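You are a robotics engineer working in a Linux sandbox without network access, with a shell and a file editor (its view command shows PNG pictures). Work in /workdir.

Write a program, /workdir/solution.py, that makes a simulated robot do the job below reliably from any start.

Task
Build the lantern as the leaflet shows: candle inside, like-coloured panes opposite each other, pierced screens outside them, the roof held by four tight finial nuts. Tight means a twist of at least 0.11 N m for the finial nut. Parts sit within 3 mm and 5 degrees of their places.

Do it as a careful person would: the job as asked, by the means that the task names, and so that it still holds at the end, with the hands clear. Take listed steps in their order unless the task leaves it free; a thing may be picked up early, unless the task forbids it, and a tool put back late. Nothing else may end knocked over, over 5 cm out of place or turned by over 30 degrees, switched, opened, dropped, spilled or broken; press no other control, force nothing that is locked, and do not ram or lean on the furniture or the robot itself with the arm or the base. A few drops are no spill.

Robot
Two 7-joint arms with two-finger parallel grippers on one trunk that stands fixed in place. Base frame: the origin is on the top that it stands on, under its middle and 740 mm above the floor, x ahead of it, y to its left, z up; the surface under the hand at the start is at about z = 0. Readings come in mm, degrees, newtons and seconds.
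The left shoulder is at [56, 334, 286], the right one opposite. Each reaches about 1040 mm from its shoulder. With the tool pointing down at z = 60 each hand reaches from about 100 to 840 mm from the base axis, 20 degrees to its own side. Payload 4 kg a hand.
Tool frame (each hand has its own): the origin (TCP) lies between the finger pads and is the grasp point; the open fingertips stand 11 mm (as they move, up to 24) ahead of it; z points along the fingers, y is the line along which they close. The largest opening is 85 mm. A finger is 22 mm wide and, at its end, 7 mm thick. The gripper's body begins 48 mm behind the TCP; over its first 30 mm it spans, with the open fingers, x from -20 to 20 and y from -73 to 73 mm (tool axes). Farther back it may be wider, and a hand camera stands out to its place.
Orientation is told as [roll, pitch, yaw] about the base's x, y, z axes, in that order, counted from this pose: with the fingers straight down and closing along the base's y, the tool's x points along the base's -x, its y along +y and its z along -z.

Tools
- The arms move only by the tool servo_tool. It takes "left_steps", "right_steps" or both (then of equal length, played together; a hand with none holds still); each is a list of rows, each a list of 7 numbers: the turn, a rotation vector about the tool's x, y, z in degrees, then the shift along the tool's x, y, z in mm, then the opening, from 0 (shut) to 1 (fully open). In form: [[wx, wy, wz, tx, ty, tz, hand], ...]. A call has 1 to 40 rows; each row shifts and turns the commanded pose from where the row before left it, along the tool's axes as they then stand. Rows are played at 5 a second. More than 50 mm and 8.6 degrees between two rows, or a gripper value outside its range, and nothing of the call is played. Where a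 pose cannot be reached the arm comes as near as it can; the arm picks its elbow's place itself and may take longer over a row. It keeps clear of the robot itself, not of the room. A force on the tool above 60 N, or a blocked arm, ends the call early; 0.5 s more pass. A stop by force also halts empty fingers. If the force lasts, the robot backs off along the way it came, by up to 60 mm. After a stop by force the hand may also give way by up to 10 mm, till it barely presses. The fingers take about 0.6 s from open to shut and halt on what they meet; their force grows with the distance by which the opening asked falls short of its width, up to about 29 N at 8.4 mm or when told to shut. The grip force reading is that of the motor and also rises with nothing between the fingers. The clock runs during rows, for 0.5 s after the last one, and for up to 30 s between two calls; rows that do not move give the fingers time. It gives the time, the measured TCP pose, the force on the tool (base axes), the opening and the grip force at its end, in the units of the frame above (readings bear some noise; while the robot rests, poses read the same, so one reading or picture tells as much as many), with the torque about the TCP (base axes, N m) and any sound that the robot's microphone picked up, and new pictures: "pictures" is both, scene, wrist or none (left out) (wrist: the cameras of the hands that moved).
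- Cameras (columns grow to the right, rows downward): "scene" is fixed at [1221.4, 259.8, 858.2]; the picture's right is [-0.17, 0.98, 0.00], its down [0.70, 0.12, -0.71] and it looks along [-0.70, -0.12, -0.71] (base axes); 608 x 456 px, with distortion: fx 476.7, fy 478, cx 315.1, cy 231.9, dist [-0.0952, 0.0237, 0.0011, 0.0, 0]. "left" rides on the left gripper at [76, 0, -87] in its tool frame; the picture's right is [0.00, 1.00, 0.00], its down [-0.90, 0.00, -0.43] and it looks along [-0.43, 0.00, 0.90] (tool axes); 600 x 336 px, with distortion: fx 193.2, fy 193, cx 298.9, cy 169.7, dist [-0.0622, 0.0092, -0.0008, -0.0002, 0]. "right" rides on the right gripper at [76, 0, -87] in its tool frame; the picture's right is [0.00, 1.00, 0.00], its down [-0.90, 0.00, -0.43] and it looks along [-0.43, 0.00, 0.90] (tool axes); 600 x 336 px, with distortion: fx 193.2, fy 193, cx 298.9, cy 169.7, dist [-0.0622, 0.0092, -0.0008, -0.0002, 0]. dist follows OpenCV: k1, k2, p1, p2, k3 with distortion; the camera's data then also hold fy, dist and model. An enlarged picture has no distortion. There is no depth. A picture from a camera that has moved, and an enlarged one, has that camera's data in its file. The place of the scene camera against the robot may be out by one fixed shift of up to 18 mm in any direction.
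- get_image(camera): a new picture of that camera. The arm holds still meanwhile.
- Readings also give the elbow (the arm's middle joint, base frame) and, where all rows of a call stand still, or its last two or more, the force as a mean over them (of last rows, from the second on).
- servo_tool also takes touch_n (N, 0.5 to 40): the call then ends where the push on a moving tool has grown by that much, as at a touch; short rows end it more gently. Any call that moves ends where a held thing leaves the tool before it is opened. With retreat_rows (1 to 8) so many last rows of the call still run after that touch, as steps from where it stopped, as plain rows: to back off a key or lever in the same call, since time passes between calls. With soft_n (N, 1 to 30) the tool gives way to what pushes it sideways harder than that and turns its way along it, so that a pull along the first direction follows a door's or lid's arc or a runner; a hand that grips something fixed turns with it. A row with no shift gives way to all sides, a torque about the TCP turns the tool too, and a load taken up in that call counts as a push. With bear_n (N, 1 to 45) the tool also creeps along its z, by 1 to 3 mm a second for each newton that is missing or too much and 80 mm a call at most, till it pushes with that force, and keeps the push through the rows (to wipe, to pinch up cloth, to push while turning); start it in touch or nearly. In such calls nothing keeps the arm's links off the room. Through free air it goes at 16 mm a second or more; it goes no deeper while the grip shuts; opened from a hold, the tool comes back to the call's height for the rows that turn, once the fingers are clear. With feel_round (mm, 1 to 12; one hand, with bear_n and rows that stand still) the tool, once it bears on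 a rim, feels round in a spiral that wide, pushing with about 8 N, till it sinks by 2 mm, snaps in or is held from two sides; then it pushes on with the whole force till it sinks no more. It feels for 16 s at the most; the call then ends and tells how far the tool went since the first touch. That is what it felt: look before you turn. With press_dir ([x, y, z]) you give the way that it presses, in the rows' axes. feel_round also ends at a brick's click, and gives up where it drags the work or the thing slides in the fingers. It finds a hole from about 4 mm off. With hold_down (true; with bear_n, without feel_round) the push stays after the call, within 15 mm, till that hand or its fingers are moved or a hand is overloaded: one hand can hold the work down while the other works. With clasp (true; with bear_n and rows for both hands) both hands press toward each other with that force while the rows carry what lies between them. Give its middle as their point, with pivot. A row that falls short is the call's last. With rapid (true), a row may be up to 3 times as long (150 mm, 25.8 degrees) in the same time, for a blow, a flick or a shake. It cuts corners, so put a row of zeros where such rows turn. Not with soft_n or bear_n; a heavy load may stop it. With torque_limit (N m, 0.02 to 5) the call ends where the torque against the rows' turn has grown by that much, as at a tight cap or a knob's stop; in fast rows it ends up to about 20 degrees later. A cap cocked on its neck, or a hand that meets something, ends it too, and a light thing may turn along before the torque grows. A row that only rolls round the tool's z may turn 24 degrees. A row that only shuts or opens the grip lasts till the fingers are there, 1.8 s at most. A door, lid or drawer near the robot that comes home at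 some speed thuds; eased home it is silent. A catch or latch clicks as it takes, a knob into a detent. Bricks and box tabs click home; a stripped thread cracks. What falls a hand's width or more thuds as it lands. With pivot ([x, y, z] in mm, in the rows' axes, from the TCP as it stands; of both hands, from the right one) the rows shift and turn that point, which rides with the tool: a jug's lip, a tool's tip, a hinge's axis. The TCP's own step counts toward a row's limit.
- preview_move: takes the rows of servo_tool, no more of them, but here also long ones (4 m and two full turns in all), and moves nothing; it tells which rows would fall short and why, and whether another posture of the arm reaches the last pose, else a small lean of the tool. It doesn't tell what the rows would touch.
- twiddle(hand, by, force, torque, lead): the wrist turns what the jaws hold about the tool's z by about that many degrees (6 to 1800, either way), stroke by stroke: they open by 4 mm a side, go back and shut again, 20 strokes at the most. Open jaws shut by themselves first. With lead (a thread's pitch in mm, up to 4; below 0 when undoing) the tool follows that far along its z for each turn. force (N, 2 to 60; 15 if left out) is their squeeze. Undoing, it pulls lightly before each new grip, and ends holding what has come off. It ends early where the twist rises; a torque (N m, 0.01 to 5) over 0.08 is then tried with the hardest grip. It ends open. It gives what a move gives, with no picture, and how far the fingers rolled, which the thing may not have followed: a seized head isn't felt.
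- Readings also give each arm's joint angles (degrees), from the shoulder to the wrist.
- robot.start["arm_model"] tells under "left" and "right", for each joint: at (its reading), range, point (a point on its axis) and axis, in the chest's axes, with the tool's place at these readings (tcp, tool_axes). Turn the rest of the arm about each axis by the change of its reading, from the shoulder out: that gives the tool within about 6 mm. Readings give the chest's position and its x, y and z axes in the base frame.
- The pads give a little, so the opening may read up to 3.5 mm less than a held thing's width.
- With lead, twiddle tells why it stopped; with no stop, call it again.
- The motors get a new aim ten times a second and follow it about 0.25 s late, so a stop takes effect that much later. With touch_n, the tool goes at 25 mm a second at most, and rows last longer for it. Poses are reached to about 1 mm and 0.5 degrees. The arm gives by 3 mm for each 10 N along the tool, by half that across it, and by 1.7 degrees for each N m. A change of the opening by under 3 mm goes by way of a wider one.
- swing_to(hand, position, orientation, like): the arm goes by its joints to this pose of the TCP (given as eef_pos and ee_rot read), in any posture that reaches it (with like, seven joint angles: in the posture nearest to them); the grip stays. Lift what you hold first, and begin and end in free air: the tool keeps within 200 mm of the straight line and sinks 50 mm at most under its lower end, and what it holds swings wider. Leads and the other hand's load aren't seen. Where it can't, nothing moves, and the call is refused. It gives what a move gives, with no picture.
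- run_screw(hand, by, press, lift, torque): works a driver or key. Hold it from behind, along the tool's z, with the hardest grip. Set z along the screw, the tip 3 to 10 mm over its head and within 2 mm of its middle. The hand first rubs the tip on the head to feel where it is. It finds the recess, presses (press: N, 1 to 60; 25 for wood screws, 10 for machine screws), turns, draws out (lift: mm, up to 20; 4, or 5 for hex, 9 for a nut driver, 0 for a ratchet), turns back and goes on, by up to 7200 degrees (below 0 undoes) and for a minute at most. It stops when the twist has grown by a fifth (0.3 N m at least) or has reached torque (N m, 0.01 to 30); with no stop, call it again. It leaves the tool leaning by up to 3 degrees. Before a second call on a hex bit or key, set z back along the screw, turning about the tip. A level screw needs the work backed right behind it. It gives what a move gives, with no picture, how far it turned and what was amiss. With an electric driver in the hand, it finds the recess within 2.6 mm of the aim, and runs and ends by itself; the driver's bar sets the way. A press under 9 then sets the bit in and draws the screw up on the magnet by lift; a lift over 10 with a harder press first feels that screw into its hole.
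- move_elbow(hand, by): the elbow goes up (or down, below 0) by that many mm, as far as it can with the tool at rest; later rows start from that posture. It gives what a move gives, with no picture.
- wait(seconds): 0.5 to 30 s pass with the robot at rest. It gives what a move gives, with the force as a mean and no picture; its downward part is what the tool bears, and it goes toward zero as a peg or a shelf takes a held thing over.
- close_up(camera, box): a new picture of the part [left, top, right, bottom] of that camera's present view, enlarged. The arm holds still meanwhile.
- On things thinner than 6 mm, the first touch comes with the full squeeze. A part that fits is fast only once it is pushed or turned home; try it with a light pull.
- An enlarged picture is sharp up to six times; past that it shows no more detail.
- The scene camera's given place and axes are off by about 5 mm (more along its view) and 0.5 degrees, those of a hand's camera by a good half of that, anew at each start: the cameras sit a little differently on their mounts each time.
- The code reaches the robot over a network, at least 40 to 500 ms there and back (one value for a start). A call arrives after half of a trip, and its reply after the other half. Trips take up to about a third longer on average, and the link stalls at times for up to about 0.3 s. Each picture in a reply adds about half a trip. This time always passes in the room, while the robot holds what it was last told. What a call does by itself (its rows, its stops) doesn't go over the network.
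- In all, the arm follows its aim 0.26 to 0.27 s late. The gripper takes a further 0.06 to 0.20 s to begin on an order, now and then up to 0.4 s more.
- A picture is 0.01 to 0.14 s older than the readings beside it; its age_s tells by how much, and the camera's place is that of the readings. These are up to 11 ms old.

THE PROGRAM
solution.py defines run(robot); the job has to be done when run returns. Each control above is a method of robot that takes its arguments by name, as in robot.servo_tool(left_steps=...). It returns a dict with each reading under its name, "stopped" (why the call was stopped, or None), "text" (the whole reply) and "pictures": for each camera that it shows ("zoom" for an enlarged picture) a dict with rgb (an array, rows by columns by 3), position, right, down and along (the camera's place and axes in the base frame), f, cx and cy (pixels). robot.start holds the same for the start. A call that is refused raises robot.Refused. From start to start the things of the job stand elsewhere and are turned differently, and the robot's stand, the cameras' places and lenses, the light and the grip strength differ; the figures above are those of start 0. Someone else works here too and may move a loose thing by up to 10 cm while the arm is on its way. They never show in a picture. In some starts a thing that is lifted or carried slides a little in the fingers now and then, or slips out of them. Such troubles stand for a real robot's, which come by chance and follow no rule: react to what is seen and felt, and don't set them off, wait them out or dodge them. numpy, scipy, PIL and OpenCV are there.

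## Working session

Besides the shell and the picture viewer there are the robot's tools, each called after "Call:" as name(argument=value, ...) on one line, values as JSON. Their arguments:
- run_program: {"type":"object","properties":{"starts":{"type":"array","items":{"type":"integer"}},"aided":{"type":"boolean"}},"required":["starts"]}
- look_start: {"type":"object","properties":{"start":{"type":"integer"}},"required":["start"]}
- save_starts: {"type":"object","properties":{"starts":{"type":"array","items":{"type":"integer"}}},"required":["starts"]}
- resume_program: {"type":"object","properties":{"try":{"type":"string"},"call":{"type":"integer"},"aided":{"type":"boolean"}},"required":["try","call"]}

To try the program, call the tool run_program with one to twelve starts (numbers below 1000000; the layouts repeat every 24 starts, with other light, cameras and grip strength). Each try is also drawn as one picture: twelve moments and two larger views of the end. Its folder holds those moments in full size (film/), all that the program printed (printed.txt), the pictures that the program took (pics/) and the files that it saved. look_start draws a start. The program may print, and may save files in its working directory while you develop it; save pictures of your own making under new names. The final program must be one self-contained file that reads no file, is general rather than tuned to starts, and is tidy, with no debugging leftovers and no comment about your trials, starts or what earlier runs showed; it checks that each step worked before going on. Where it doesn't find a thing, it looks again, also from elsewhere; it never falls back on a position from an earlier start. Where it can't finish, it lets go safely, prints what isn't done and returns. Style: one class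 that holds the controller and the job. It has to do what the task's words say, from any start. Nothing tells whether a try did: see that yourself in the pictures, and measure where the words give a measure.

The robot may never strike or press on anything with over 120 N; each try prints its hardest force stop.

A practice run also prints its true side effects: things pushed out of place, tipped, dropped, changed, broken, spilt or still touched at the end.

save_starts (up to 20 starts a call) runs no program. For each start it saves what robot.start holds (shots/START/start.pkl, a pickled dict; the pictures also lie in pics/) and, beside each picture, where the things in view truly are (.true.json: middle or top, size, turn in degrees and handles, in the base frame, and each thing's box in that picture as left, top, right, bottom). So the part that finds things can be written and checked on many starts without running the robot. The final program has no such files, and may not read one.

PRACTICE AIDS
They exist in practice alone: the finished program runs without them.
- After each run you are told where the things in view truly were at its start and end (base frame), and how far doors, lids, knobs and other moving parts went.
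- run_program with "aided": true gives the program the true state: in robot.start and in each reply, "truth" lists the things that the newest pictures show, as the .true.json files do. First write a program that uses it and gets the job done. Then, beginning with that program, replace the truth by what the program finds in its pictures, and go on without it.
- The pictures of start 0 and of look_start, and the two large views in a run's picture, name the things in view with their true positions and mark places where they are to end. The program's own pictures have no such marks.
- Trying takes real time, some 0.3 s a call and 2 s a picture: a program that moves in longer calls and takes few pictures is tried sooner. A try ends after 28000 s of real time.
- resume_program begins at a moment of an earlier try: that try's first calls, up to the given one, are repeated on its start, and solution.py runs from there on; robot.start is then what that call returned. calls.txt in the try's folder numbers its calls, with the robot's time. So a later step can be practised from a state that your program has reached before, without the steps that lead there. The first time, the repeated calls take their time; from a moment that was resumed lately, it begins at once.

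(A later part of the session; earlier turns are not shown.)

```bash
cd /workdir && cat src/c_vision.py src/d_find.py
```

```text
    # ---- Reading pictures ----

    def project(self, view, points):
        seen = carry(inv(view.tool @ self.mount[view.hand]), points)
        return seen[..., :2] / np.maximum(seen[..., 2:], 1) * view.focus + view.middle

    def eye(self, view):
        return place_of(view.tool @ self.mount[view.hand])

    @staticmethod
    def tint(view, colour=None):
        """How much each pixel is of a colour, from 0 to 1; without one, its log brightness."""
        if not hasattr(view, "tints"):
            rgb = cv2.GaussianBlur(view.rgb.astype(np.float32), (0, 0), 0.8)
            red, green, blue = np.log(rgb + 4).transpose(2, 0, 1)
            warm, yellow = red - green, green - blue
            excess = {"brass": np.minimum(yellow - 0.6 * warm - 0.36, 0.63 - warm),
                      "white": np.minimum(np.minimum(0.09 - warm, 0.2 - yellow), blue - 4.4),
                      "orange": np.minimum(warm - 0.63, yellow),
                      "purple": -0.3 - yellow,
                      "yellow": (yellow - 0.5) / 2.5,
                      "steel": (0.45 - warm - yellow) / 3}
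            view.tints = {name: np.clip(0.5 + value / 0.16, 0, 1) for name, value in excess.items()}
            view.tints["glass"] = view.tints["orange"] + view.tints["purple"]
            view.tints[None] = np.log(rgb + 20)
        return view.tints[colour]

    def share(self, views, colour, points):
        """At each point, the share of the views that show a colour there."""
        total, count = 0, 0.6
        for view in views:
            tint = self.tint(view, colour)
            pixels = self.project(view, points).astype(np.float32)
            shown, seen = (cv2.remap(image, pixels, None, cv2.INTER_LINEAR)
                           for image in (tint, np.ones_like(tint)))
            total, count = total + shown, count + seen
        return total / count

    def spot(self, views, kind, others):
        """Yields rough poses where a survey shows a kind of part, the likeliest first."""
        model = PARTS[kind]
        scores, yaws = np.full(TABLE.shape[:2], -1.0), np.zeros(TABLE.shape[:2])
        for signs in model.signs:
            maps = [self.share(views, colour, TABLE + UP * points[0, 2]) for colour, points, _ in signs]
            for yaw in [0] if model.tilts else range(0, model.period, 4):
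                score = np.zeros_like(scores)
                for shares, (_, points, weight) in zip(maps, signs):
                    for step in (carry(spin(yaw), points)[:, :2] / CELL).round().astype(int):
                        score += np.roll(shares, -step, (0, 1)) * (weight / len(points))
                yaws[score > scores] = yaw
                scores = np.maximum(scores, score)
        scores[norm(TABLE - self.shoulder["left"] * (1 - UP), axis=-1) > 880] = -1
        taken = [carry(other.pose, PARTS[other.kind].bulk) for other in others]
        taken += [self.leaflet, *[block(90, 90, 0, 1) + place for place in self.shoulder.values()]]
        while True:
            cells = ((np.concatenate(taken) - TABLE[0, 0])[:, :2] / CELL).round().astype(int)
            mask = np.zeros(scores.shape, bool)
            mask[tuple(np.clip(cells, 0, np.array(scores.shape) - 1).T)] = True
            scores[binary_dilation(mask, iterations=5)] = -1
            best = np.unravel_index(scores.argmax(), scores.shape)
            if scores[best] < 0.25:
                return
            where = pose(TABLE[best] + UP * model.level) @ spin(yaws[best])
            taken = [carry(where, model.bulk)]
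            yield where

    def spot_leaflet(self, views):
        """Points that fill the room over the largest white patch of the table."""
        white = binary_opening(self.share(views, "white", TABLE) > 0.5, iterations=2)
        labels, count = label(white)
        patch = np.zeros(white.shape, np.uint8)
        if count:
            cells = np.argwhere(labels == np.bincount(labels[white]).argmax())
            cv2.fillConvexPoly(patch, cv2.convexHull(cells[:, ::-1].astype(np.int32)), 1)
        feet = TABLE[::2, ::2][patch[::2, ::2] > 0]
        return np.concatenate([feet + UP * height for height in np.linspace(0, 265, 16)])

    def hidden(self, view, kind):
        """The pixels in which the fingers or their load hide a kind of part."""
        finger = np.concatenate([oblong(12, 4.5, finger_reach(view.width) + 1) + (0, view.width / 2 + 3.5, 0),
                                 oblong(12, 9, -20) + (0, view.width / 2 + 8, 0), oblong(20, 30, -48) + (0, 43, 0)])
        bodies = [finger, finger * (1, -1, 1)]
        if view.load and view.load.kind != kind:
            bodies.append(carry(inv(view.load.hold), PARTS[view.load.kind].bulk))
        mask = np.zeros(view.rgb.shape[:2], np.uint8)
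        for body in bodies:
            pixels = np.clip(self.project(view, carry(view.tool, body)), -9000, 9000).astype(np.int32)
            cv2.fillConvexPoly(mask, cv2.convexHull(pixels), 1)
        return mask

    def outline(self, view, kind, where):
        """Points on the edges that a part shows (in its own axes), and the normals to them in the picture."""
        model = PARTS[kind]
        pieces = model.edges[model.edges[:, 0, 2] < carry(inv(where), self.eye(view))[2]]
        for body in model.bodies:
            corners = self.project(view, carry(where, body)).astype(np.float32)
            hull = cv2.convexHull(corners, returnPoints=False).ravel()
            pieces = np.concatenate([pieces, dashes(body[hull], np.ptp(body[:, 2]) / 16)])
        ends = self.project(view, carry(where, pieces))
        inside = ((ends > 3) & (ends < np.array(view.rgb.shape[1::-1]) - 4)).all((1, 2))
        ends, pieces = ends[inside], pieces[inside]
        shown = self.hidden(view, kind)[tuple(ends[:, 0, ::-1].astype(int).T)] == 0
        return pieces[shown].mean(1), unit(ends[shown, 1] - ends[shown, 0])[:, ::-1] * (1, -1)

    def gauge(self, view, kind, where):
        """Pixels to the mm at a part."""
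        seen = carry(inv(view.tool @ self.mount[view.hand]) @ where, UP * PARTS[kind].size[2] * 0.7)
        return view.focus / max(seen[2], 50)

    @staticmethod
    def contrast(image, pixels, normals):
        """The step in a picture across rows of points; in a tint, only a step down counts."""
        inner, outer = (cv2.remap(image, (pixels + way * normals).astype(np.float32), None,
                                  cv2.INTER_LINEAR, borderMode=cv2.BORDER_REPLICATE) for way in (-1, 1))
        return norm(inner - outer, axis=-1) if image.ndim == 3 else np.maximum(inner - outer, 0)

    def search(self, views, kind, poses, shifts, step):
        """Of some poses, each moved by some shifts, the one whose edges the pictures show best."""
        scores = np.zeros((len(poses), len(shifts)))
        for view in views:
            reach = max(1, 0.6 * step * self.gauge(view, kind, poses[0]))
            image = cv2.GaussianBlur(self.tint(view, PARTS[kind].colour), (0, 0), 0.6 * reach)
            for score, where in zip(scores, poses):
                points, normals = self.outline(view, kind, where)
                if len(points):
                    pixels = self.project(view, carry(where, points) + shifts[:, None])
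                    score += np.tanh(2 * self.contrast(image, pixels, normals * reach)).sum(1) / (len(points) + 5)
        best, nudge = np.unravel_index(scores.argmax(), scores.shape)
        return pose(shifts[nudge]) @ poses[best]

    def trace(self, view, kind, where, reach):
        """Where the picture has a part's edges, up to so many mm from where they are expected."""
        points, normals = self.outline(view, kind, where)
        if not len(points):
            return points, normals, normals, 0
        gauge = self.gauge(view, kind, where)
        offsets = np.linspace(-1, 1, 41) * (reach * gauge + 0.5)
        pixels = self.project(view, carry(where, points)) + offsets[:, None, None] * normals
        steps = self.contrast(self.tint(view, PARTS[kind].colour), pixels, normals * max(0.8, 0.25 * gauge))
        best = steps.argmax(0)
        found = (steps.max(0) > 0.1) & (best > 0) & (best < 40)
        return points[found], normals[found] / gauge, pixels[best, range(len(best))][found], len(points)

    def fit(self, views, kind, where, free, reaches=(1.5, 1, 0.8), axes=np.eye(3)):
        """Fits a part's pose to the edges in the pictures. free names the shifts (0 to 2) and turns
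        (3 to 5) that it may take in some axes, and those of the camera on its mount (6 to 11)."""
        hand = views[0].hand
        for reach in reaches:
            traces = [self.trace(view, kind, where, reach) for view in views]
            centre, mount = carry(where, UP * PARTS[kind].size[2] / 2), self.mount[hand]

            def moved(values):
                change = np.zeros(12)
                change[free] = values
                self.mount[hand] = mount @ pose(change[6:9], change[9:])
                return pose(axes @ change[:3]) @ swing(centre, axes @ change[3:6]) @ where

            def misses(values):
                trial = moved(values)
                return np.concatenate([0.05 * values] + [
                    ((self.project(view, carry(trial, points)) - pixels) * normals).sum(1)
                    for view, (points, normals, pixels, _) in zip(views, traces)])

            where = moved(least_squares(misses, np.zeros(len(free)), loss="cauchy", f_scale=reach / 4,
                                        xtol=1e-3, ftol=1e-4).x)
        return where

    def match(self, view, kind, where):
        """The share of a part's edges that a picture shows where a pose puts them."""
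        points, normals, pixels, count = self.trace(view, kind, where, 2)
        misses = ((self.project(view, carry(where, points)) - pixels) * normals).sum(1)
        return (np.abs(misses) < 0.8).sum() / (count + 5)

    # ---- Finding things ----

    def sweep(self, hand, centres):
        """Pictures of the table from high over some places."""
        views = []
        for centre in centres:
            out = (centre - self.shoulder[hand]) * (1 - UP)
            eye = centre * (1 - UP) - unit(out) * (norm(out) - 500) / 6 + 470 * UP
            self.view_from(hand, eye)
            views.append(self.snap(hand, centre * (1 - UP), 190))
        return views

    def fan(self, hand, turn=0):
        return [self.shoulder[hand] + radius * heading(SIDE[hand] * (angle + turn)) for radius, angle in FAN]

    @staticmethod
    def underside(kind, where):
        """The height of a part's lowest point."""
        return carry(where, PARTS[kind].bodies[0] if PARTS[kind].tilts else PARTS[kind].bulk)[:, 2].min()

    def resting(self, kind, place, tilt, yaw):
        """The pose of a round part that rests on a place."""
        where = spin(yaw) @ pitch(tilt) @ shift(z=-PARTS[kind].size[2] / 2 if tilt > 45 else 0)
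        return pose(place - UP * self.underside(kind, where)) @ where

    @staticmethod
    def middle(thing):
        return carry(thing.pose, UP * PARTS[thing.kind].size[2] / 2)

    @staticmethod
    def freedoms(kind, where):
        """The shifts and turns that a resting part shows."""
        return [0, 1] if PARTS[kind].bodies and tilt_of(where) < 45 else [0, 1, 5]

    @staticmethod
    def align(kind, where, like):
        """Of the like poses of an upright part, the one that is turned least from another pose."""
        turn = bearing(like[:, 0]) - bearing(where[:, 0])
        return where @ spin(turn - wrap(turn, PARTS[kind].period))

    def snap_at(self, hand, thing, margin):
        size = PARTS[thing.kind].size
        if size[2] > 100:
            return self.snap(hand, carry(thing.pose, UP * min(size[2] - 10, 149)), 0.55 * size[0] + margin)
        return self.snap(hand, self.middle(thing), 0.62 * size.max() + margin)

    def locate_round(self, views, kind, centre):
        """The pose of a round part near a place: it may stand or lie, on the table or on a board."""
        fits = []
        for tilt in PARTS[kind].tilts:
            for yaws in np.arange(0, 360, 15).reshape(4, -1) if tilt else [[0]]:
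                where = self.search(views, kind, [self.resting(kind, centre, tilt, yaw) for yaw in yaws],
                                    lattice(span(21, 3), span(21, 3), (0, BOARD)), 3)
                where = self.fit(views, kind, where, [2, *self.freedoms(kind, where)], (6, 4.5, 3, 1.2))
                height = self.underside(kind, where)
                where = shift(z=BOARD * (height > BOARD / 2) - height) @ where
                fits.append(self.fit(views, kind, where, self.freedoms(kind, where), (2, 1.2, 0.8)))
        where = max(fits, key=lambda where: sum(self.match(view, kind, where) for view in views))
        if kind == "candle" and tilt_of(where) > 45:
            flame = lattice((0,), (-1, 1), range(70, 82, 2))
            where = max((where, where @ shift(z=65) @ pitch(180)),
                        key=lambda end: self.share(views, "brass", carry(end, flame)[None]).mean())
        return where

    def locate_square(self, views, kind, rough, calibrate):
        """The pose of an upright part with corners, from a rough one."""
        step = 1 if kind in SHEETS else 2.5
        where = self.search(views, kind, [rough @ spin(angle) for angle in span(7, 1.2)],
                            lattice(span(6 * step, step), span(6 * step, step), (0,)), step)
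        reaches = (7, 6, 5, 4, 3, 2, 1.2, 0.8) if calibrate else (2 * step, 1.5 * step, step, 1.2, 0.8)
        free = [0, 1, 5] + [2] * (kind == "roof") + MOUNT_FREEDOMS * calibrate
        return self.align(kind, self.fit(views, kind, where, free, reaches), rough)

    def miscoloured(self, views, kind, where):
        """Whether a sheet's upper edge shows that it is of another kind."""
        rim = carry(where, lattice(span(36, 6), (0,), (124,)))[None]
        return kind in SHEETS and any((self.share(views, colour, rim).mean() > 0.12) != (colour == SHEETS[kind])
                                      for colour in ("orange", "purple"))

    def inspect(self, hand, thing, turn=0):
        """Looks at a thing from near by and fits its pose; tells whether it is there.
        A hand's first sight of the frame also shows how its camera sits on its mount."""
        kind, centre, views = thing.kind, self.middle(thing) * (1 - UP), []
        for twist, out, aside, height in STATIONS.get(kind, NEAR):
            way = spin(bearing(centre - self.shoulder[hand]) + twist + turn)
            self.view_from(hand, centre + carry(way, (out, aside, height)), twist)
            views.append(self.snap_at(hand, thing, 12))
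        mount, calibrate = self.mount[hand], kind == "frame" and hand not in self.calibrated
        if PARTS[kind].tilts:
            where, enough = self.locate_round(views, kind, centre), 0.46
        else:
            where, enough = self.locate_square(views, kind, thing.pose, calibrate), 0.25 if kind == "rack" else 0.38
        matches = [self.match(view, kind, where) for view in views]
        if np.mean(matches) < enough or min(matches) < 0.6 * enough or self.miscoloured(views, kind, where):
            self.mount[hand] = mount
            return False
        if calibrate:
            self.calibrated.add(hand)
        thing.pose, thing.views = where, views
        return True

    def find(self, hand, thing):
        """Finds a thing where it was last seen, or else round there, or else anywhere on the table."""
        if self.inspect(hand, thing):
            return
        racked = (*SHEETS, "rack") if thing.kind in SHEETS else ()
        last, others = thing.pose, [other for other in self.things if other is not thing and other.kind not in racked]
        for centres, reach, turn in ((self.middle(thing) + circle(80, 0, 4), 180, 25),
                                     (self.fan(hand, -4), 2000, -25), (self.fan(hand, 6), 2000, 50)):
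            spots = self.spot(self.sweep(hand, centres), thing.kind, others)
            for where in islice((spot for spot in spots if norm(place_of(spot - last)) < reach), 2):
                thing.pose = self.align(thing.kind, where, last)
                if self.inspect(hand, thing, turn):
                    return
        thing.pose = last
        raise RuntimeError(f"the {thing.kind} was not found")

    def confirm(self, hand, thing, slack=4, enough=0.3):
        """Takes a last look at a thing from where the hand is; tells whether it is still there."""
        kind, view = thing.kind, self.snap_at(hand, thing, 14)
        where = self.search([view], kind, [thing.pose], lattice(span(slack, 1), span(slack, 1), (0,)), 1.2)
        where = self.fit([view], kind, where, self.freedoms(kind, where))
        if self.match(view, kind, where) < enough:
            return False
        if thing.views and thing is not self.frame and norm(place_of(where - thing.pose)) < 2.5:
            where = self.fit([*thing.views, view], kind, where, self.freedoms(kind, where))
        thing.pose = where
        return True

    def confirm_seat(self, hand, seat):
        """Takes a last look at the frame or, once the roof hides that, at the bare stud under a seat."""
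        if self.frame.kind == "frame":
            return self.confirm(hand, self.frame)
        expected = self.frame.pose @ shift(*seat[:2, 3], POST_TOP + PLATE)
        stud = SimpleNamespace(kind="stud", pose=expected, views=[])
        seen = self.confirm(hand, stud, 8, 0.55)
        self.frame.pose = pose(place_of(stud.pose - expected)) @ self.frame.pose
        return seen

    def regard(self, hand):
        """Looks at the load between the fingers, notes how it sits now and gives how far it has slid."""
        thing, tool = self.load[hand], self.tool(hand)
        kind, expected = thing.kind, tool @ inv(thing.hold)
        if kind not in IN_HAND:
            return 0
        height, size, free = IN_HAND[kind]
        view = self.snap(hand, carry(expected, height * UP) - 8 * UP, size)
        step, reaches = (1.2, (1, 0.6)) if kind == "nut" else (2, (3.5, 2.2, 1.5, 1, 0.8))
        where = self.search([view], kind, [expected], -UP * np.arange(-3, 32, 0.7)[:, None], step)
        where = self.fit([view], kind, where, free, reaches, spin(bearing(tool[:3, 1]) - 90)[:3, :3])
        if self.match(view, kind, where) < 0.3:
            return 0
        self.seize(hand, thing, where)
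        return norm(place_of(where - expected))
```

```bash
cd /workdir && cat src/e_handle.py src/f_job.py
```

```text
    # ---- Taking and putting things ----

    @staticmethod
    def grasp(height, lean=0, depth=0):
        """A tool pose in a part's axes: the pads meet the part's axis at a height, so far past the TCP."""
        return shift(z=height) @ pitch(lean) @ HANG @ shift(z=-depth)

    def obstacles(self, but):
        points = [carry(thing.pose, PARTS[thing.kind].bulk) for thing in self.things if thing is not but]
        return cKDTree(np.concatenate([*points, self.leaflet]))

    def strain(self, hand, where, obstacles, opening=None):
        """How near a tool pose and the way to it come to the arm's limits and to other things."""
        if abs(where[2, 1]) > 0.36 or where[2, 2] > -0.4:
            return np.inf
        elbow, wrist = self.limbs(hand, where)
        forearm, outward = unit(wrist - elbow), unit((wrist - self.shoulder[hand]) * (1 - UP))
        margins = [1 - 2.5 * abs(where[2, 1]), (145 - abs(self.twist(hand, where))) / 90,
                   ((forearm - forearm @ where[:3, 2] * where[:3, 2]) @ outward - 0.15) / 0.25,
                   ((carry(where, HAND[:, :3])[:, 2] - HAND[:, 3]).min() - BOARD) / 15]
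        if min(margins) > 0:
            margins.append(min(self.slack(hand, where), self.slack(hand, where @ shift(z=-APPROACH)) + 5) / 20)
        if min(margins) > 0:
            fingers = [(x, side * (opening / 2 + y), z, radius)
                       for side in (-1, 1) for x, y, z, radius in FINGER if opening]
            balls = np.array([*HAND, *fingers])
            centres = carry(where, balls[:, :3] - UP * np.array([0, 0.5, 1])[:, None, None] * APPROACH)
            margins.append((obstacles.query(centres, distance_upper_bound=65)[0] - balls[:, 3]).min() / 15)
        return sum(max(1 - margin, 0) ** 2 for margin in margins) if min(margins) > 0 else np.inf

    def effort(self, hand, kind, where, hold, obstacles, opening=None):
        """The strain of holding a resting thing, and how near the fingertips come to what it rests on."""
        strain = self.strain(hand, where @ hold, obstacles, opening)
        if strain == np.inf:
            return strain
        tips = [oblong(11, width / 2 + 7, finger_reach(width)) for width in GRIPS[kind]]
        gap = carry(where @ hold, tips)[..., 2].min() - self.underside(kind, where)
        return strain + max(1 - gap / 4, 0) ** 2 if gap > 0.8 else np.inf

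    def choose(self, hand, thing, holds, targets=()):
        """Of some holds, each with a cost, the easiest by which to take a thing and to put it at
        a target. Gives the thing's like pose that it counts from, the hold and the target, or None."""
        kind, obstacles = thing.kind, self.obstacles(thing)
        sources = [thing.pose @ spin(angle) for angle in range(0, 360, PARTS[kind].period)]
        best, way = np.inf, None
        for hold, cost in sorted(holds, key=lambda option: option[1]):
            if cost >= best:
                break
            takes = [self.effort(hand, kind, source, hold, obstacles, GRIPS[kind][1]) for source in sources]
            cost += min(takes)
            if cost < best:
                puts = [self.effort(hand, kind, target, hold, obstacles) + min(tilt_of(target), 20) / 20
                        for target in targets] or [0]
                if cost + min(puts) < best:
                    best = cost + min(puts)
                    way = sources[np.argmin(takes)], hold, (targets or [None])[np.argmin(puts)]
        return way

    def close_in(self, hand, kind, goal):
        """Goes the last way to a grasp and shuts the fingers, or else backs away with open ones."""
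        width, opening = GRIPS[kind]
        self.move(hand, goal @ shift(z=8 - APPROACH), pace=8)
        if not self.move(hand, goal, pace=4, touch_n=5):
            self.move(hand, self.aim[hand] @ shift(z=-1.5))
        if norm(place_of(self.tool(hand) - goal)) > 10 or abs(self.grip(hand, 0) - width) > 1.2 + width / 15:
            self.grip(hand, opening)
            self.move(hand, goal @ shift(z=-APPROACH), pace=10)
            raise RuntimeError(f"the fingers missed the {kind}")

    def take(self, hand, thing, way):
        """Picks a thing up in a chosen way."""
        if way is None:
            raise RuntimeError(f"the {thing.kind} can't be taken where it is")
        thing.pose, hold, _ = way
        self.opening[hand] = GRIPS[thing.kind][1]
        self.travel(hand, thing.pose @ hold @ shift(z=-APPROACH))
        if not self.confirm(hand, thing):
            raise RuntimeError(f"the {thing.kind} has been moved")
        self.close_in(hand, thing.kind, thing.pose @ hold)
        if thing.kind in IN_HAND:
            thing.views = []
            self.confirm(hand, thing, 2)
        self.seize(hand, thing, thing.pose)
        self.rise(hand, 20, pace=8)
        if self.regard(hand) > 8:
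            self.lower(hand, thing.pose)
            self.release(hand, thing.pose)
            raise RuntimeError(f"the {thing.kind} slid in the fingers")

    def seize(self, hand, thing, where):
        """Notes a thing as held at a pose, but centred and squared between the pads."""
        held = inv(self.tool(hand)) @ where
        axis = held[:3, 2] * (1, 0, 1)
        held = swing(carry(held, UP * place_of(inv(held))[2]),
                     np.degrees(np.cross(held[:3, 2], unit(axis)))) @ held
        if thing.kind in SHEETS:
            held = held @ spin(wrap(bearing(inv(held)[:, 0]), 180))
        thing.hold = inv(shift(y=-held[1, 3]) @ held)
        self.load[hand] = thing

    def gap(self, hand, seat):
        """How far the load is above a seat."""
        return self.tool(hand)[2, 3] - (seat @ self.load[hand].hold)[2, 3]

    def lower(self, hand, seat, near=14, force=5):
        """Lowers the load onto a seat till it touches, slowly for the last mm, and gives the gap."""
        goal = seat @ self.load[hand].hold
        if self.gap(hand, seat) < near + 2 or self.move(hand, shift(z=near) @ goal, pace=5, touch_n=force):
            self.move(hand, shift(z=-4) @ goal, pace=1.5, touch_n=force)
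        return self.gap(hand, seat)

    def release(self, hand, seat, opening=None, back=APPROACH):
        """Lets go of the load at a seat and draws the fingers away from it."""
        thing, self.load[hand] = self.load[hand], None
        thing.pose, thing.views = seat, []
        self.grip(hand, opening or GRIPS[thing.kind][1])
        self.move(hand, self.aim[hand] @ shift(z=-back), pace=10)

    def probe(self, hand, goal):
        """Presses the shut fingertips down to a tool pose, and gives how far above it they are held up."""
        self.grip(hand, 0)
        if self.move(hand, shift(z=8) @ goal, pace=5, touch_n=12):
            self.move(hand, shift(z=-5) @ goal, pace=1.5, touch_n=6)
        gap = self.tool(hand)[2, 3] - goal[2, 3]
        self.rise(hand, 30)
        return gap

    def set_down(self, hand, seat):
        """Carries the load to a place on the table and leaves it there."""
        self.travel(hand, shift(z=45) @ seat @ self.load[hand].hold)
        self.regard(hand)
        self.move(hand, shift(z=35) @ seat @ self.load[hand].hold, pace=5, touch_n=5)
        self.lower(hand, seat)
        self.release(hand, seat)

    def bring(self, hand, seats, height, back=0):
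        """Carries the load over the frame, its foot at a height and so far back from the camera, and
        sees where the frame is. Gives the easiest of some seats, which are in the frame's axes."""
        other = "left" if hand == "right" else "right"
        hold = self.load[hand].hold
        for _ in range(3):
            obstacles = self.obstacles(self.load[hand])
            seat = min(seats, key=lambda seat: (self.strain(hand, self.frame.pose @ seat @ hold, obstacles),
                                                abs(self.twist(hand, self.frame.pose @ seat @ hold))))
            goal = shift(z=height - seat[2, 3]) @ self.frame.pose @ seat @ hold
            self.travel(hand, pose(-back * goal[:3, 0]) @ goal)
            if self.confirm_seat(hand, seat):
                return self.frame.pose @ seat
            self.park(hand)
            self.find(other, self.frame)
            self.park(other)
        raise RuntimeError("the frame can't be made out")

    # ---- The job ----

    def first(self, kind):
        return next(thing for thing in self.things if thing.kind == kind)

    def survey(self):
        """Finds the parts roughly, then the frame and the rack exactly."""
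        for hand in ("right", "left"):
            self.park(hand)
        self.ceiling, views = 175, []
        for turn in (0, -6, 6):
            views += self.sweep("left", self.fan("left", turn))
            self.things, self.leaflet = [], self.spot_leaflet(views)
            for kind, count in KIT.items():
                self.things += [SimpleNamespace(kind=kind, pose=where, views=[])
                                for where in islice(self.spot(views, kind, self.things), count)]
            if len(self.things) == sum(KIT.values()):
                break
        else:
            raise RuntimeError("some parts were not found")
        self.frame, rack, self.clearing = self.first("frame"), self.first("rack"), place_of(self.first("roof").pose)
        self.find("left", self.frame)
        self.park("left")
        self.find("right", self.frame)
        self.find("right", rack)
        for slot in SLOTS:
            where = rack.pose @ pose(slot)
            face = carry(where, lattice(span(36, 12), (0,), (70, 100)))[None]
            kind = max(SHEETS, key=lambda kind: self.share(views + rack.views, SHEETS[kind], face).mean())
            self.things.append(SimpleNamespace(kind=kind, pose=where, views=[]))
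        if [sum(thing.kind == kind for thing in self.things) for kind in SHEETS] != [2, 2, 4]:
            raise RuntimeError("the panes and screens could not be told apart")
        self.park("right")

    def pass_candle(self, candle):
        """Picks up the lying candle with the left hand, and takes it over by its top with the right."""
        holds = [(self.grasp(20, lean, depth), abs(abs(lean) - 90) / 30 + depth / 10)
                 for lean in (*range(-120, -70, 5), *range(75, 125, 5)) for depth in (3, 6, 10)]
        self.take("left", candle, self.choose("left", candle, holds))
        meeting = pose((430, 20, 290), (45, 0, 0)) @ spin(90)
        meeting = min((meeting @ spin(angle) for angle in (0, 180)), key=lambda where: (where @ candle.hold)[2, 2])
        self.travel("left", meeting @ candle.hold)
        hold = min((spin(angle) @ self.grasp(56) for angle in (0, 180)), key=lambda hold: (meeting @ hold)[2, 0])
        self.opening["right"] = GRIPS["candle"][1]
        self.travel("right", meeting @ hold @ shift(z=-APPROACH - 20))
        self.regard("left")
        where = self.tool("left") @ inv(candle.hold)
        where = where @ spin(bearing((inv(where) @ meeting)[:, 0]))
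        self.close_in("right", "candle", where @ hold)
        self.seize("right", candle, where)
        places = [place_of(self.frame.pose) * share + self.shoulder["left"] * (1 - UP) * (1 - share)
                  for share in (0.4, 0.5, 0.6)]
        obstacles = self.obstacles(candle)
        aside = min((pose(place) @ spin(angle) for place in places for angle in range(0, 360, 45)),
                    key=lambda seat: self.strain("right", seat @ candle.hold, obstacles, GRIPS["candle"][1]))
        self.release("left", aside, 75)
        self.park("left")

    def set_candle(self):
        candle, hand = self.first("candle"), "left"
        seats = [shift(z=FLOOR) @ spin(angle) for angle in range(0, 360, 90)]
        self.find(hand, candle)
        if tilt_of(candle.pose) > 45:
            self.pass_candle(candle)
            hand = "right"
        else:
            holds = [(self.grasp(height, lean, 10), abs(lean) / 15 + height / 40)
                     for lean in range(-30, 31, 2) for height in (44, 56)]
            self.take(hand, candle, self.choose(hand, candle, holds, [self.frame.pose @ seat for seat in seats]))
        for _ in range(4):
            seat = self.bring(hand, seats, 180)
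            self.regard(hand)
            self.move(hand, shift(z=150) @ seat @ candle.hold, pace=5)
            if abs(self.lower(hand, seat)) < 4.5:
                break
            self.rise(hand, 180 - FLOOR, pace=15)
        else:
            raise RuntimeError("the candle does not go into its ring")
        self.release(hand, seat, 58, 0)
        self.rise(hand, 130, pace=15)
        if not self.confirm(hand, candle) or norm(place_of(candle.pose - seat)) > 4:
            raise RuntimeError("the candle does not stand in its ring")
        self.things.remove(candle)
        self.park(hand)

    def set_sheet(self, kind, side):
        """Leads a sheet into its slots and presses it home. No finger fits between
        a screen and its pane, so a screen slides down the last part by itself."""
        sheet, hand = self.first(kind), "right"
        seats = [spin(side) @ shift(0, 57.9 if kind == "screen" else 50.8, FLOOR) @ spin(angle) for angle in (0, 180)]
        self.find(hand, sheet)
        self.take(hand, sheet, self.choose(hand, sheet, [(self.grasp(105), 0)]))
        for nudge in ((0, 0), (0, 1.2), (0, -1.2), (2, 0), (-2, 0)):
            seat = self.bring(hand, seats, 195) @ shift(*nudge)
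            if self.lower(hand, shift(z=116) @ seat, 40, 4) < 0:
                break
            self.rise(hand, 40, pace=10)
        else:
            raise RuntimeError(f"the {kind} does not go into its slot")
        top = seat @ sheet.hold
        top[2, 3] = FLOOR + PARTS[kind].size[2] + FINGERTIP
        self.move(hand, shift(z=2) @ top if kind == "screen" else shift(z=1) @ seat @ sheet.hold, pace=5, touch_n=8)
        self.release(hand, seat, 14, 52)
        gap = self.probe(hand, top)
        if abs(gap) > 3:
            sheet.pose = shift(z=gap) @ seat
            raise RuntimeError(f"the {kind} does not sit in its slot")
        self.things.remove(sheet)

    def set_roof(self):
        roof, hand = self.first("roof"), "left"
        seats = [shift(z=POST_TOP) @ spin(angle) for angle in range(0, 360, 90)]
        self.park("right")
        self.find(hand, roof)
        holds = [(self.grasp(65, lean, 12), abs(lean) / 10) for lean in range(-20, 21, 4)]
        self.take(hand, roof, self.choose(hand, roof, holds, [self.frame.pose @ seat for seat in seats]))
        for _ in range(4):
            seat = self.bring(hand, seats, 190, 45)
            self.regard(hand)
            self.move(hand, shift(z=30) @ seat @ roof.hold, pace=5)
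            if abs(self.lower(hand, seat, 30)) < 3.5:
                break
            self.rise(hand, 30, pace=8)
        else:
            raise RuntimeError("the roof does not go over the studs")
        self.release(hand, seat)
        self.things.remove(roof)
        self.frame.kind, self.ceiling = "lantern", 232

    def restage(self, nut):
        """Moves a nut that lies, or stands too far off, to where the roof stood. If one move can't
        stand it up, it is laid with its tip away from the arm, from where the next one can."""
        holds = [(self.grasp(12, lean, depth), (depth - 12) / 5)
                 for lean in range(-160, 161, 4) for depth in (12, 13.5, 15, 17, 18.5, 20)]
        away = bearing(self.clearing - self.shoulder["left"]) + span(30, 15)
        for tilts, yaws in (((0, 10, 20), range(0, 360, 15)), ((88,), away), ((126,), away)):
            targets = [self.resting("nut", self.clearing, tilt, yaw) @ spin(angle)
                       for tilt, yaw, angle in product(tilts, yaws, (0, 180))]
            way = self.choose("left", nut, holds, targets)
            if way:
                break
        self.take("left", nut, way)
        self.set_down("left", way[2])

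    def fetch_nut(self, hand):
        """Takes the nearest loose nut, upright and from straight above."""
        nut = min((thing for thing in self.things if thing.kind == "nut"),
                  key=lambda nut: norm(place_of(nut.pose) - self.shoulder[hand]))
        for _ in range(5):
            self.find(hand, nut)
            way = self.choose(hand, nut, [(self.grasp(24), 0)])
            if way:
                break
            self.restage(nut)
        self.take(hand, nut, way)
        return nut

    def set_nut(self, post):
        """Starts a nut on a stud, with a wobble if it rests on the stud's end.
        A light pull after the first part of a turn tells that the thread has taken."""
        hand = "left"
        nut = self.fetch_nut(hand)
        seats = [pose(post + THREAD_TOP * UP) @ spin(angle) for angle in range(0, 360, 15)]
        for _ in range(4):
            seat = self.bring(hand, seats, 200)
            self.regard(hand)
            self.move(hand, shift(z=24) @ seat @ nut.hold, pace=5)
            wobble = 2.2 if self.lower(hand, seat, 24, 4) > 2 else 0
            self.play(hand, [pose(wobble * np.sin(np.pi * part) * heading(1080 * part))
                             @ self.aim[hand] @ spin(75 * part) for part in np.arange(1, 37) / 36], bear_n=5)
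            if not self.rise(hand, 20, pace=1, touch_n=4 + max(self.push(hand), 0)):
                break
        else:
            raise RuntimeError("the nut does not take on its stud")
        self.release(hand, seat, back=25)
        self.things.remove(nut)

    def tighten(self, post):
        """Runs a nut down till it is tight, and feels by its tip that it sits on the roof."""
        hand = "left"
        if norm(place_of(self.tool(hand)) - carry(self.frame.pose, post + STUD_TOP * UP)) > 90:
            self.find(hand, self.frame)
        foot = carry(self.frame.pose, post)
        over = pose(foot) @ spin(bearing(foot - self.shoulder[hand]) + 180) @ HANG
        self.opening[hand] = GRIPS["nut"][1]
        self.travel(hand, shift(z=THREAD_TOP + 60) @ over)
        if not self.move(hand, shift(z=THREAD_TOP + 28) @ over, pace=3, touch_n=5):
            raise RuntimeError("the fingers do not go round the nut")
        for _ in range(5):
            stop = self.note(hand, self.robot.twiddle(hand=hand, by=1800, lead=0.8, torque=TORQUE))["stopped"]
            if stop:
                break
        self.opening[hand] = GRIPS["nut"][1]
        self.rise(hand, 45, pace=10)
        tip = POST_TOP + PLATE + PARTS["nut"].size[2] + FINGERTIP
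        gap = self.probe(hand, shift(z=tip - self.aim[hand][2, 3]) @ self.aim[hand])
        if "rose to the torque" not in str(stop) or abs(gap) > 2.5:
            raise RuntimeError("the nut is not tight on the roof")
        self.park(hand)

    def recover(self):
        """Puts back what the hands hold, and takes them out of the way."""
        for hand in sorted(SIDE, key=lambda hand: self.load[hand] is not None):
            try:
                if self.load[hand]:
                    self.set_down(hand, self.load[hand].pose)
                self.park(hand)
            except (RuntimeError, self.robot.Refused) as trouble:
                print(trouble)

    def steps(self):
        yield "finding the parts", self.survey
        yield "the candle", self.set_candle
        for kind, sides in (("orange pane", (0, 180)), ("purple pane", (90, 270)), ("screen", (0, 90, 180, 270))):
            for number, side in enumerate(sides, 1):
                yield f"{kind} {number}", partial(self.set_sheet, kind, side)
        yield "the roof", self.set_roof
        for number, post in enumerate(POSTS[[0, 2, 1, 3]], 1):
            yield f"nut {number}", partial(self.set_nut, post)
            yield f"tightening nut {number}", partial(self.tighten, post)

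    def build(self):
        steps = list(self.steps())
        for done, (name, step) in enumerate(steps):
            for _ in range(4):
                try:
                    step()
                    break
                except (RuntimeError, self.robot.Refused) as trouble:
                    print(f"{name}: {trouble}")
                    self.recover()
            else:
                print("Not done:", ", ".join(name for name, _ in steps[done:]))
                break
        else:
            print("The lantern is built.")


def run(robot):
    LanternBuilder(robot).build()
```

```bash
cd /workdir && cat mk.py src/trace.py src/x_stand.py src/x_nut.py lg.py show.py
```

```text
import sys
P=['a_head','a2_parts','b_motion','c_vision','d_find','e_handle','f_job']+([] if 'final' in sys.argv else ['trace']+sys.argv[1:])
s=''.join(open(f'/workdir/src/{p}.py').read()+('\n' if p=='a2_parts' else '') for p in P)
compile(s,'solution.py','exec'); open('/workdir/solution.py','w').write(s); print(len(s.split('\n')),'lines')


# DEV TRACE (appended to the program for practice runs only)
import sys as _sys, pickle as _pk, time as _tm, traceback as _tb
np.set_printoptions(suppress=True, precision=1, linewidth=220)
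def _brief(r):
    return ' | '.join(l[:220] for l in r['text'].split('\n') if l.strip() and not l.startswith(('left_','right_','chest','t:','left joints','right joints','truth','picture','zoom','Picture')))
def _ps(w):
    return f"{place_of(w)} y{bearing(w[:,0]):.1f} t{tilt_of(w):.1f}"
class _Spy:
    def __init__(s, r): s.r = r; s.start = r.start; s.Refused = r.Refused; s.last = r.start; s.n = 0
    def __getattr__(s, n):
        def f(**k):
            s.n += 1
            r = s.last = getattr(s.r, n)(**k)
            h = k.get('hand') or ('left' if 'left_steps' in k else 'right')
            if n != 'close_up':
                print(f"   #{s.n} {r['t']:.0f}s {n[:5]} {h[0]}", r[h+'_eef_pos'], r[h+'_ee_rot'], 'o', r[h+'_opening'], 'F', r[h+'_force'], 'J', np.round(r[h+'_joint angles']).astype(int), _brief(r))
            return r
        return f
class _Dev(LanternBuilder):
    log = []
    def snap(s, hand, centre, size):
        v = super().snap(hand, centre, size); v.n = s.robot.n; v.truth = s.robot.last.get('truth', [])
        d = dict(vars(v), mount=s.mount[hand], by=[f.name for f in _tb.extract_stack()[-6:-1]]); d['rgb'] = cv2.imencode('.jpg', v.rgb[:, :, ::-1], [1, 97])[1]
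        d['load'] = v.load and dict(kind=v.load.kind, hold=v.load.hold); s.log.append(d); s.view = v
        if v.load:
            w = v.tool @ inv(v.load.hold); s.versus('HELD', v.load.kind, w, v.tool)
        return v
    def versus(s, tag, kind, w, axes=np.eye(4)):
        c = carry(w, UP * PARTS[kind].size[2] / 2)
        T = [t for t in s.view.truth if kind in t['name'] and 'board' not in t['name'] and (kind != 'lantern')]
        if T:
            t = min(T, key=lambda t: norm(c - t['centre']))
            print(f'     {tag} {kind} truth-est', (t['centre'] - c) @ axes[:3, :3], 'yaw', round(wrap(t['yaw'] - bearing(w[:, 0]), PARTS[kind].period), 1), 'tilt', t['tilt'], round(tilt_of(w), 1))
    def match(s, view, kind, where):
        m = super().match(view, kind, where)
        if _sys._getframe(1).f_code.co_qualname.startswith('LanternBuilder.locate'): return m
        print(f'     match #{view.n} {kind} {m:.2f}', _ps(where))
        [d for d in s.log if d['n'] == view.n][0].setdefault('fits', []).append((kind, where, m)); return m
    def inspect(s, hand, thing, *a):
        ok = super().inspect(hand, thing, *a); print('  inspect', hand, thing.kind, ok, _ps(thing.pose)); s.versus('', thing.kind, thing.pose)
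        return ok
    def probe(s, *a):
        g = super().probe(*a); print(f'  probe {g:.1f}'); return g
    def regard(s, hand):
        h = hand; t = s.load[h]; before = s.tool(h) @ inv(t.hold); d = super().regard(hand); w = s.tool(h) @ inv(t.hold)
        if t.kind in SHEETS: return d
        s.log[-1]['regard'] = (t.kind, before, s.tool(h))
        print(f'  regard {t.kind} slid {d:.1f}'); s.versus('AFTER', t.kind, w, s.tool(h)); return d
    def confirm(s, hand, thing, *a, **k):
        w = thing.pose; ok = super().confirm(hand, thing, *a, **k); print('  confirm', thing.kind, ok, place_of(thing.pose - w)); s.versus('', thing.kind, thing.pose); return ok
    def choose(s, hand, thing, holds, targets=()):
        t = _tm.process_time(); w = super().choose(hand, thing, holds, targets)
        print('  choose', thing.kind, w and (f'take tw{s.twist(hand,w[0]@w[1]):.0f} lean{180-tilt_of(w[0]@w[1]):.0f} hold', _ps(w[1]), w[2] is not None and f'put {_ps(w[2])} tw{s.twist(hand,w[2]@w[1]):.0f} lean{180-tilt_of(w[2]@w[1]):.0f}'), f'{_tm.process_time()-t:.1f}s'); return w
    def lower(s, *a, **k):
        h = super().lower(*a, **k); print(f'  lower {h:.1f}'); return h
    def recover(s, *a, **k):
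        print('TROUBLE', s.robot.n, _sys.exc_info()[1], file=_sys.__stdout__ if _OUT is None else _OUT); return super().recover(*a, **k)
for _n in ('survey', 'set_candle', 'set_sheet', 'set_roof', 'set_nut', 'tighten', 'restage', 'pass_candle', 'sweep'):
    def _w(s, *a, _n=_n, **k):
        print('STEP', _n, [x for x in a if isinstance(x, (str, int))], '#', s.robot.n, f'cpu {_tm.process_time():.0f}'); return getattr(LanternBuilder, _n)(s, *a, **k)
    setattr(_Dev, _n, _w)
_OUT = None
def run(robot):
    global _OUT
    _OUT = _sys.stdout; _sys.stdout = open('out.txt', 'w', buffering=1)
    b = globals().get('_Exp', _Dev)(_Spy(robot))
    try:
        b.build()
    except Exception:
        print(_tb.format_exc()); print(_tb.format_exc()[-900:], file=_OUT)
    finally:
        _pk.dump(b.log, open('log.pkl', 'wb')); _sys.stdout.close(); _sys.stdout = _OUT
        print(open('out.txt').read().strip().split('\n')[-1][:300], b.robot.n, 'calls')
class _Exp(_Dev):
    def steps(s):
        S = list(super().steps())
        return [S[0], S[1], S[10], *[(f'cycle {i}', partial(s.cycle, i)) for i in range(4)]]
    def cycle(s, i):
        if i == 0 and not hasattr(s, 'nuts'):
            s.nuts = [t for t in s.things if t.kind == 'nut']; s.rng = np.random.default_rng(int(abs(s.frame.pose[0, 3]) * 100))
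            for t in s.nuts: s.find('left', t); t.home = place_of(t.pose) - UP * (t.pose[2, 3] - s.underside('nut', t.pose))
            s.nuts.sort(key=lambda t: -tilt_of(t.pose))
        nut = s.nuts[i]; print('STEP cycle', i)
        holds = [(s.grasp(12, lean, depth), (depth - 12) / 5) for lean in range(-160, 161, 8) for depth in (12, 15, 18.5)]
        def fetch():
            for _ in range(5):
                s.find('left', nut)
                way = s.choose('left', nut, [(s.grasp(24), 0)])
                if way: return True
                s.restage(nut)
            raise RuntimeError('loop')
        if tilt_of(nut.pose) < 45:
            s.find('left', nut)
            # lay it down in the clearing, then carry it home in a random direction
            way = s.choose('left', nut, holds, [s.resting('nut', s.clearing, 88, y) @ spin(a) for y in range(0, 360, 20) for a in (0, 180)])
            if not way:
                fetch(); way = s.choose('left', nut, holds, [s.resting('nut', s.clearing, 88, y) @ spin(a) for y in range(0, 360, 20) for a in (0, 180)])
            if not way: print('SKIP'); return
            s.take('left', nut, way); s.set_down('left', way[2]); s.find('left', nut)
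            for _ in range(6):
                y = s.rng.uniform(0, 360); t = s.rng.choice([88, 126])
                way = s.choose('left', nut, holds, [s.resting('nut', nut.home, t, y) @ spin(a) for a in (0, 180)])
                if way: s.take('left', nut, way); s.set_down('left', way[2]); break
        print('STEP fetch', i, '#', s.robot.n); fetch(); print('STOOD', i, '#', s.robot.n, file=_OUT)
        way = s.choose('left', nut, holds, [s.resting('nut', nut.home, 0, y) for y in range(0, 360, 20)])
        s.take('left', nut, way); s.set_down('left', way[2])
class _Exp(_Dev):
    def steps(s):
        S = list(super().steps())
        return [S[0], *S[10:]]
import sys,re,glob
r=glob.glob(f'/workdir/runs/{sys.argv[1]}')[0]; a,b=int(sys.argv[2]),int(sys.argv[3]); n=0
for l in open(r+'/out.txt'):
    m=re.match(r'   #(\d+)',l)
    if m: n=int(m.group(1))
    if a<=n<=b:
        if 'J' not in sys.argv: l=re.sub(r' J \[[^\]]*\]','',l)
        l=l.replace('the force on the tool changed by as much as was asked; the commanded pose now lies on the row\'s line, as far along as the tool got','TOUCH').replace('servo ','').replace('truth-est','t-e')
        print(re.sub(' +',' ',l.rstrip())[:int(__import__("os").environ.get("W",200))])
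import sys,pickle,cv2,numpy as np,glob
sys.path.insert(0,'/workdir')
from types import SimpleNamespace
from mont import mont
exec(''.join(open(f'/workdir/src/{p}.py').read()+'\n' for p in ['a_head','a2_parts','b_motion','c_vision','d_find','e_handle','f_job']))
np.set_printoptions(suppress=True,precision=2,linewidth=200)
def views(run):
    out=[]
    for d in pickle.load(open(sorted(glob.glob(f'/workdir/runs/{run}*/log.pkl'),key=len)[0],'rb')):
        v=SimpleNamespace(**d); v.jpg=v.rgb; v.rgb=None; v.load=v.load and SimpleNamespace(**v.load); v.fits=d.get('fits',[]); out.append(v)
    return out
def ready(v):
    if v.rgb is None: v.rgb=cv2.imdecode(v.jpg,1)[:,:,::-1].copy()
    b=LanternBuilder.__new__(LanternBuilder); b.mount={h:v.mount for h in SIDE}; return b
def draw(v,fits=None,text=''):
    b=ready(v); im=v.rgb[:,:,::-1].copy()
    for k,w,m in (v.fits if fits is None else fits):
        p,n=b.outline(v,k,w)
        for u in b.project(v,carry(w,p)): cv2.circle(im,(int(u[0]*16),int(u[1]*16)),14,(0,255,0),-1,cv2.LINE_AA,4)
        text+=f' {k} {m:.2f}'
    cv2.putText(im,f'{v.n} {text}',(4,16),0,.55,(0,255,255),1); return im
if __name__=='__main__':
    V=views(sys.argv[1]); sel=sys.argv[4:]
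    W=[v for v in V if str(v.n) in sel or any(k in sel for k,_,_ in v.fits)]
    mont([draw(v) for v in W[:24]],'/workdir/pics/m.png',int(sys.argv[2]),float(sys.argv[3]))
```

```bash
cd /workdir && W=200 python3 lg.py 024_start24 95 135; for s in 30 32 37 27 29; do echo == $s; cat runs/024_start$s/printed.txt | head -30; done
```

```text
 #96 175s l [622.9, 92.8, 296.0] [0.1, 0.0, 157.2] o 85.3 F [-0.5, -0.3, -0.6]
 #98 178s l [670.8, 285.0, 296.4] [-0.1, -0.1, 175.6] o 85.3 F [0.0, -0.1, -0.4]
 match #97 nut 0.76 [755.5 163.1 8. ] y0.0 t0.0
 match #99 nut 0.78 [755.5 163.1 8. ] y0.0 t0.0
 inspect left nut True [755.5 163.1 8. ] y0.0 t0.0
 nut t-e [-0.5 -0.1 0. ] yaw -5.0 tilt 0 0.0
 #100 183s l [451.6, -13.5, 301.0] [0.2, 0.0, 138.6] o 85.3 F [0.9, 0.6, -0.3]
 #102 186s l [549.6, 150.2, 297.0] [0.3, 0.0, 159.8] o 85.3 F [0.5, -0.4, 0.4]
 match #101 nut 0.91 [602.7 1.6 0. ] y0.0 t0.0
 match #103 nut 0.85 [602.7 1.6 0. ] y0.0 t0.0
 inspect left nut True [602.7 1.6 0. ] y0.0 t0.0
 nut t-e [0.3 0.4 0. ] yaw -4.0 tilt 0 0.0
 #104 190s l [643.5, 41.6, 296.6] [0.1, 1.8, 153.8] o 85.3 F [-0.1, -0.4, 0.5]
 #106 193s l [703.4, 232.5, 294.3] [-0.1, 1.9, 171.3] o 85.3 F [0.2, -0.5, 0.0]
 match #105 nut 0.91 [784.5 101.8 0. ] y0.0 t0.0
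 match #107 nut 0.89 [784.5 101.8 0. ] y0.0 t0.0
 inspect left nut True [784.5 101.8 0. ] y0.0 t0.0
 nut t-e [0.5 0.2 0. ] yaw 2.0 tilt 0 0.0
STEP cycle 0
 #108 198s l [419.1, 92.8, 297.5] [0.2, 0.0, 146.6] o 85.3 F [0.1, 0.8, 0.4]
 #110 201s l [488.0, 270.5, 298.6] [0.0, -0.1, 171.8] o 85.3 F [0.9, 0.6, 0.2]
 match #109 nut 0.85 [557.9 140.9 0. ] y0.0 t0.0
 match #111 nut 0.85 [557.9 140.9 0. ] y0.0 t0.0
 inspect left nut True [557.9 140.9 0. ] y0.0 t0.0
 nut t-e [0.1 0.1 0. ] yaw 0.0 tilt 0 0.0
 choose nut ('take tw-130 lean48 hold', '[13.7 0. 24.4] y180.0 t132.0', 'put [560.5 263. 18.8] y-120.0 t88.0 tw47 lean40') 2.3s
 #112 211s l [576.7, 194.7, 66.5] [0.3, 48.0, 70.0] o 35.0 F [1.3, 0.3, -0.9]
 match #113 nut 0.78 [558.1 141.6 0. ] y70.0 t0.0
 confirm nut True [0. 0.2 0. ]
 nut t-e [ 0.1 -0. 0. ] yaw 0.0 tilt 0 0.0
 #114 212s l [575.3, 188.5, 60.9] [0.3, 48.0, 70.0] o 35.0 F [-0.2, 0.0, -0.3]
 #115 215s l [565.4, 161.0, 31.5] [0.2, 48.0, 70.0] o 35.0 F [-0.2, 1.0, 1.1] stopped in row 12 (left hand): TOUCH
 #116 216s l [566.3, 162.6, 32.3] [0.3, 48.0, 70.0] o 35.0 F [0.0, -0.5, 0.5]
 #117 217s l [566.3, 162.5, 32.4] [0.2, 48.0, 70.0] o 35.0 F [-0.5, -0.5, 0.1]
 #118 219s l [578.8, 196.6, 65.5] [0.2, 48.0, 70.0] o 35.0 F [0.2, 0.3, 0.3]
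cycle 0: the fingers missed the nut
 #119 225s l [438.0, 400.8, 375.3] [0.1, 0.0, -179.9] o 35.0 F [-0.6, 0.0, -0.4]
 #120 227s r [339.7, -369.2, 376.6] [0.1, -0.2, 180.0] o 85.3 F [-0.3, 0.5, 0.2]
STEP cycle 0
 #121 230s l [418.8, 97.0, 297.0] [0.2, 0.2, 146.8] o 85.5 F [-0.7, 0.2, -0.2]
 #123 232s l [483.9, 268.4, 299.4] [0.0, 0.1, 171.9] o 85.5 F [0.6, -0.1, -0.7]
 match #122 nut 0.87 [558.1 141. 0. ] y0.0 t0.0
 match #124 nut 0.84 [558.1 141. 0. ] y0.0 t0.0
 inspect left nut True [558.1 141. 0. ] y0.0 t0.0
 nut t-e [-0.1 -0. 0. ] yaw 0.0 tilt 0 0.0
 choose nut ('take tw-130 lean48 hold', '[13.7 0. 24.4] y180.0 t132.0', 'put [560.5 263. 18.8] y-120.0 t88.0 tw47 lean40') 2.5s
 #125 242s l [580.7, 198.9, 64.7] [0.0, 48.0, 70.0] o 35.1 F [0.1, 0.4, 0.6]
 match #126 nut 0.84 [557.7 141.8 0. ] y70.0 t0.0
 confirm nut True [-0.1 0.2 0. ]
 nut t-e [ 0.1 -0.2 0. ] yaw 0.0 tilt 0 0.0
 #127 244s l [577.0, 192.3, 58.6] [0.0, 48.0, 70.0] o 35.1 F [-0.5, 0.4, 0.9]
 #128 247s l [564.3, 160.7, 31.6] [-0.1, 48.1, 69.9] o 35.1 F [-0.3, -0.9, 0.5] stopped in row 14 (left hand): TOUCH
 #129 248s l [565.0, 162.3, 32.4] [0.0, 48.0, 70.0] o 35.1 F [0.0, 0.4, -0.5]
 #130 249s l [565.0, 162.4, 32.2] [0.0, 48.0, 70.0] o 35.1 F [0.5, -0.3, -0.4]
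 #131 251s l [578.6, 194.6, 63.9] [-0.1, 48.0, 70.0] o 35.1 F [0.0, 0.3, 0.4]
cycle 0: the fingers missed the nut
 #132 257s l [437.1, 401.3, 375.5] [0.0, 0.3, -179.7] o 35.1 F [-0.8, -0.2, 0.4]
 #133 258s r [339.6, -369.2, 376.7] [0.1, -0.2, 180.0] o 85.3 F [-0.2, 0.4, -0.3]
STEP cycle 0
 #134 261s l [419.0, 93.9, 298.6] [0.0, -0.2, 146.7] o 85.2 F [-0.1, 0.7, -0.2]
== 30
STOOD 0 # 196
TROUBLE 203 the nut slipped out of the fingers
STOOD 0 # 285
TROUBLE 287 the nut has been moved
STOOD 0 # 362
TROUBLE 388 the nut slipped out of the fingers
TROUBLE 400 the fingers missed the nut
TROUBLE 412 the fingers missed the nut
TROUBLE 428 the nut slipped out of the fingers
Not done: cycle 1, cycle 2, cycle 3 430 calls
== 32
TROUBLE 128 the fingers missed the nut
TROUBLE 174 the nut slipped out of the fingers
STOOD 0 # 211
TROUBLE 222 the nut slipped out of the fingers
STOOD 0 # 297
STOOD 1 # 373
TROUBLE 382 the nut slipped out of the fingers
TROUBLE 426 the nut slipped out of the fingers
TROUBLE 444 the nut can't be taken where it is
TROUBLE 457 the fingers missed the nut
Not done: cycle 1, cycle 2, cycle 3 459 calls
== 37
STOOD 0 # 131
TROUBLE 159 the nut slipped out of the fingers
TROUBLE 278 the nut has been moved
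STOOD 1 # 315
TROUBLE 362 the nut slipped out of the fingers
STOOD 2 # 418
TROUBLE 446 the nut slipped out of the fingers
TROUBLE 532 the nut slipped out of the fingers
STOOD 3 # 538
TROUBLE 547 the nut slipped out of the fingers
STOOD 3 # 610
The lantern is built. 625 calls
== 27
TROUBLE 166 the nut slipped out of the fingers
STOOD 0 # 191
TROUBLE 217 the nut slipped out of the fingers
STOOD 1 # 299
STOOD 2 # 375
STOOD 3 # 451
The lantern is built. 466 calls
== 29
TROUBLE 177 the left arm was stopped on its way
STOOD 0 # 209
STOOD 1 # 285
STOOD 2 # 361
STOOD 3 # 437
The lantern is built. 452 calls
```

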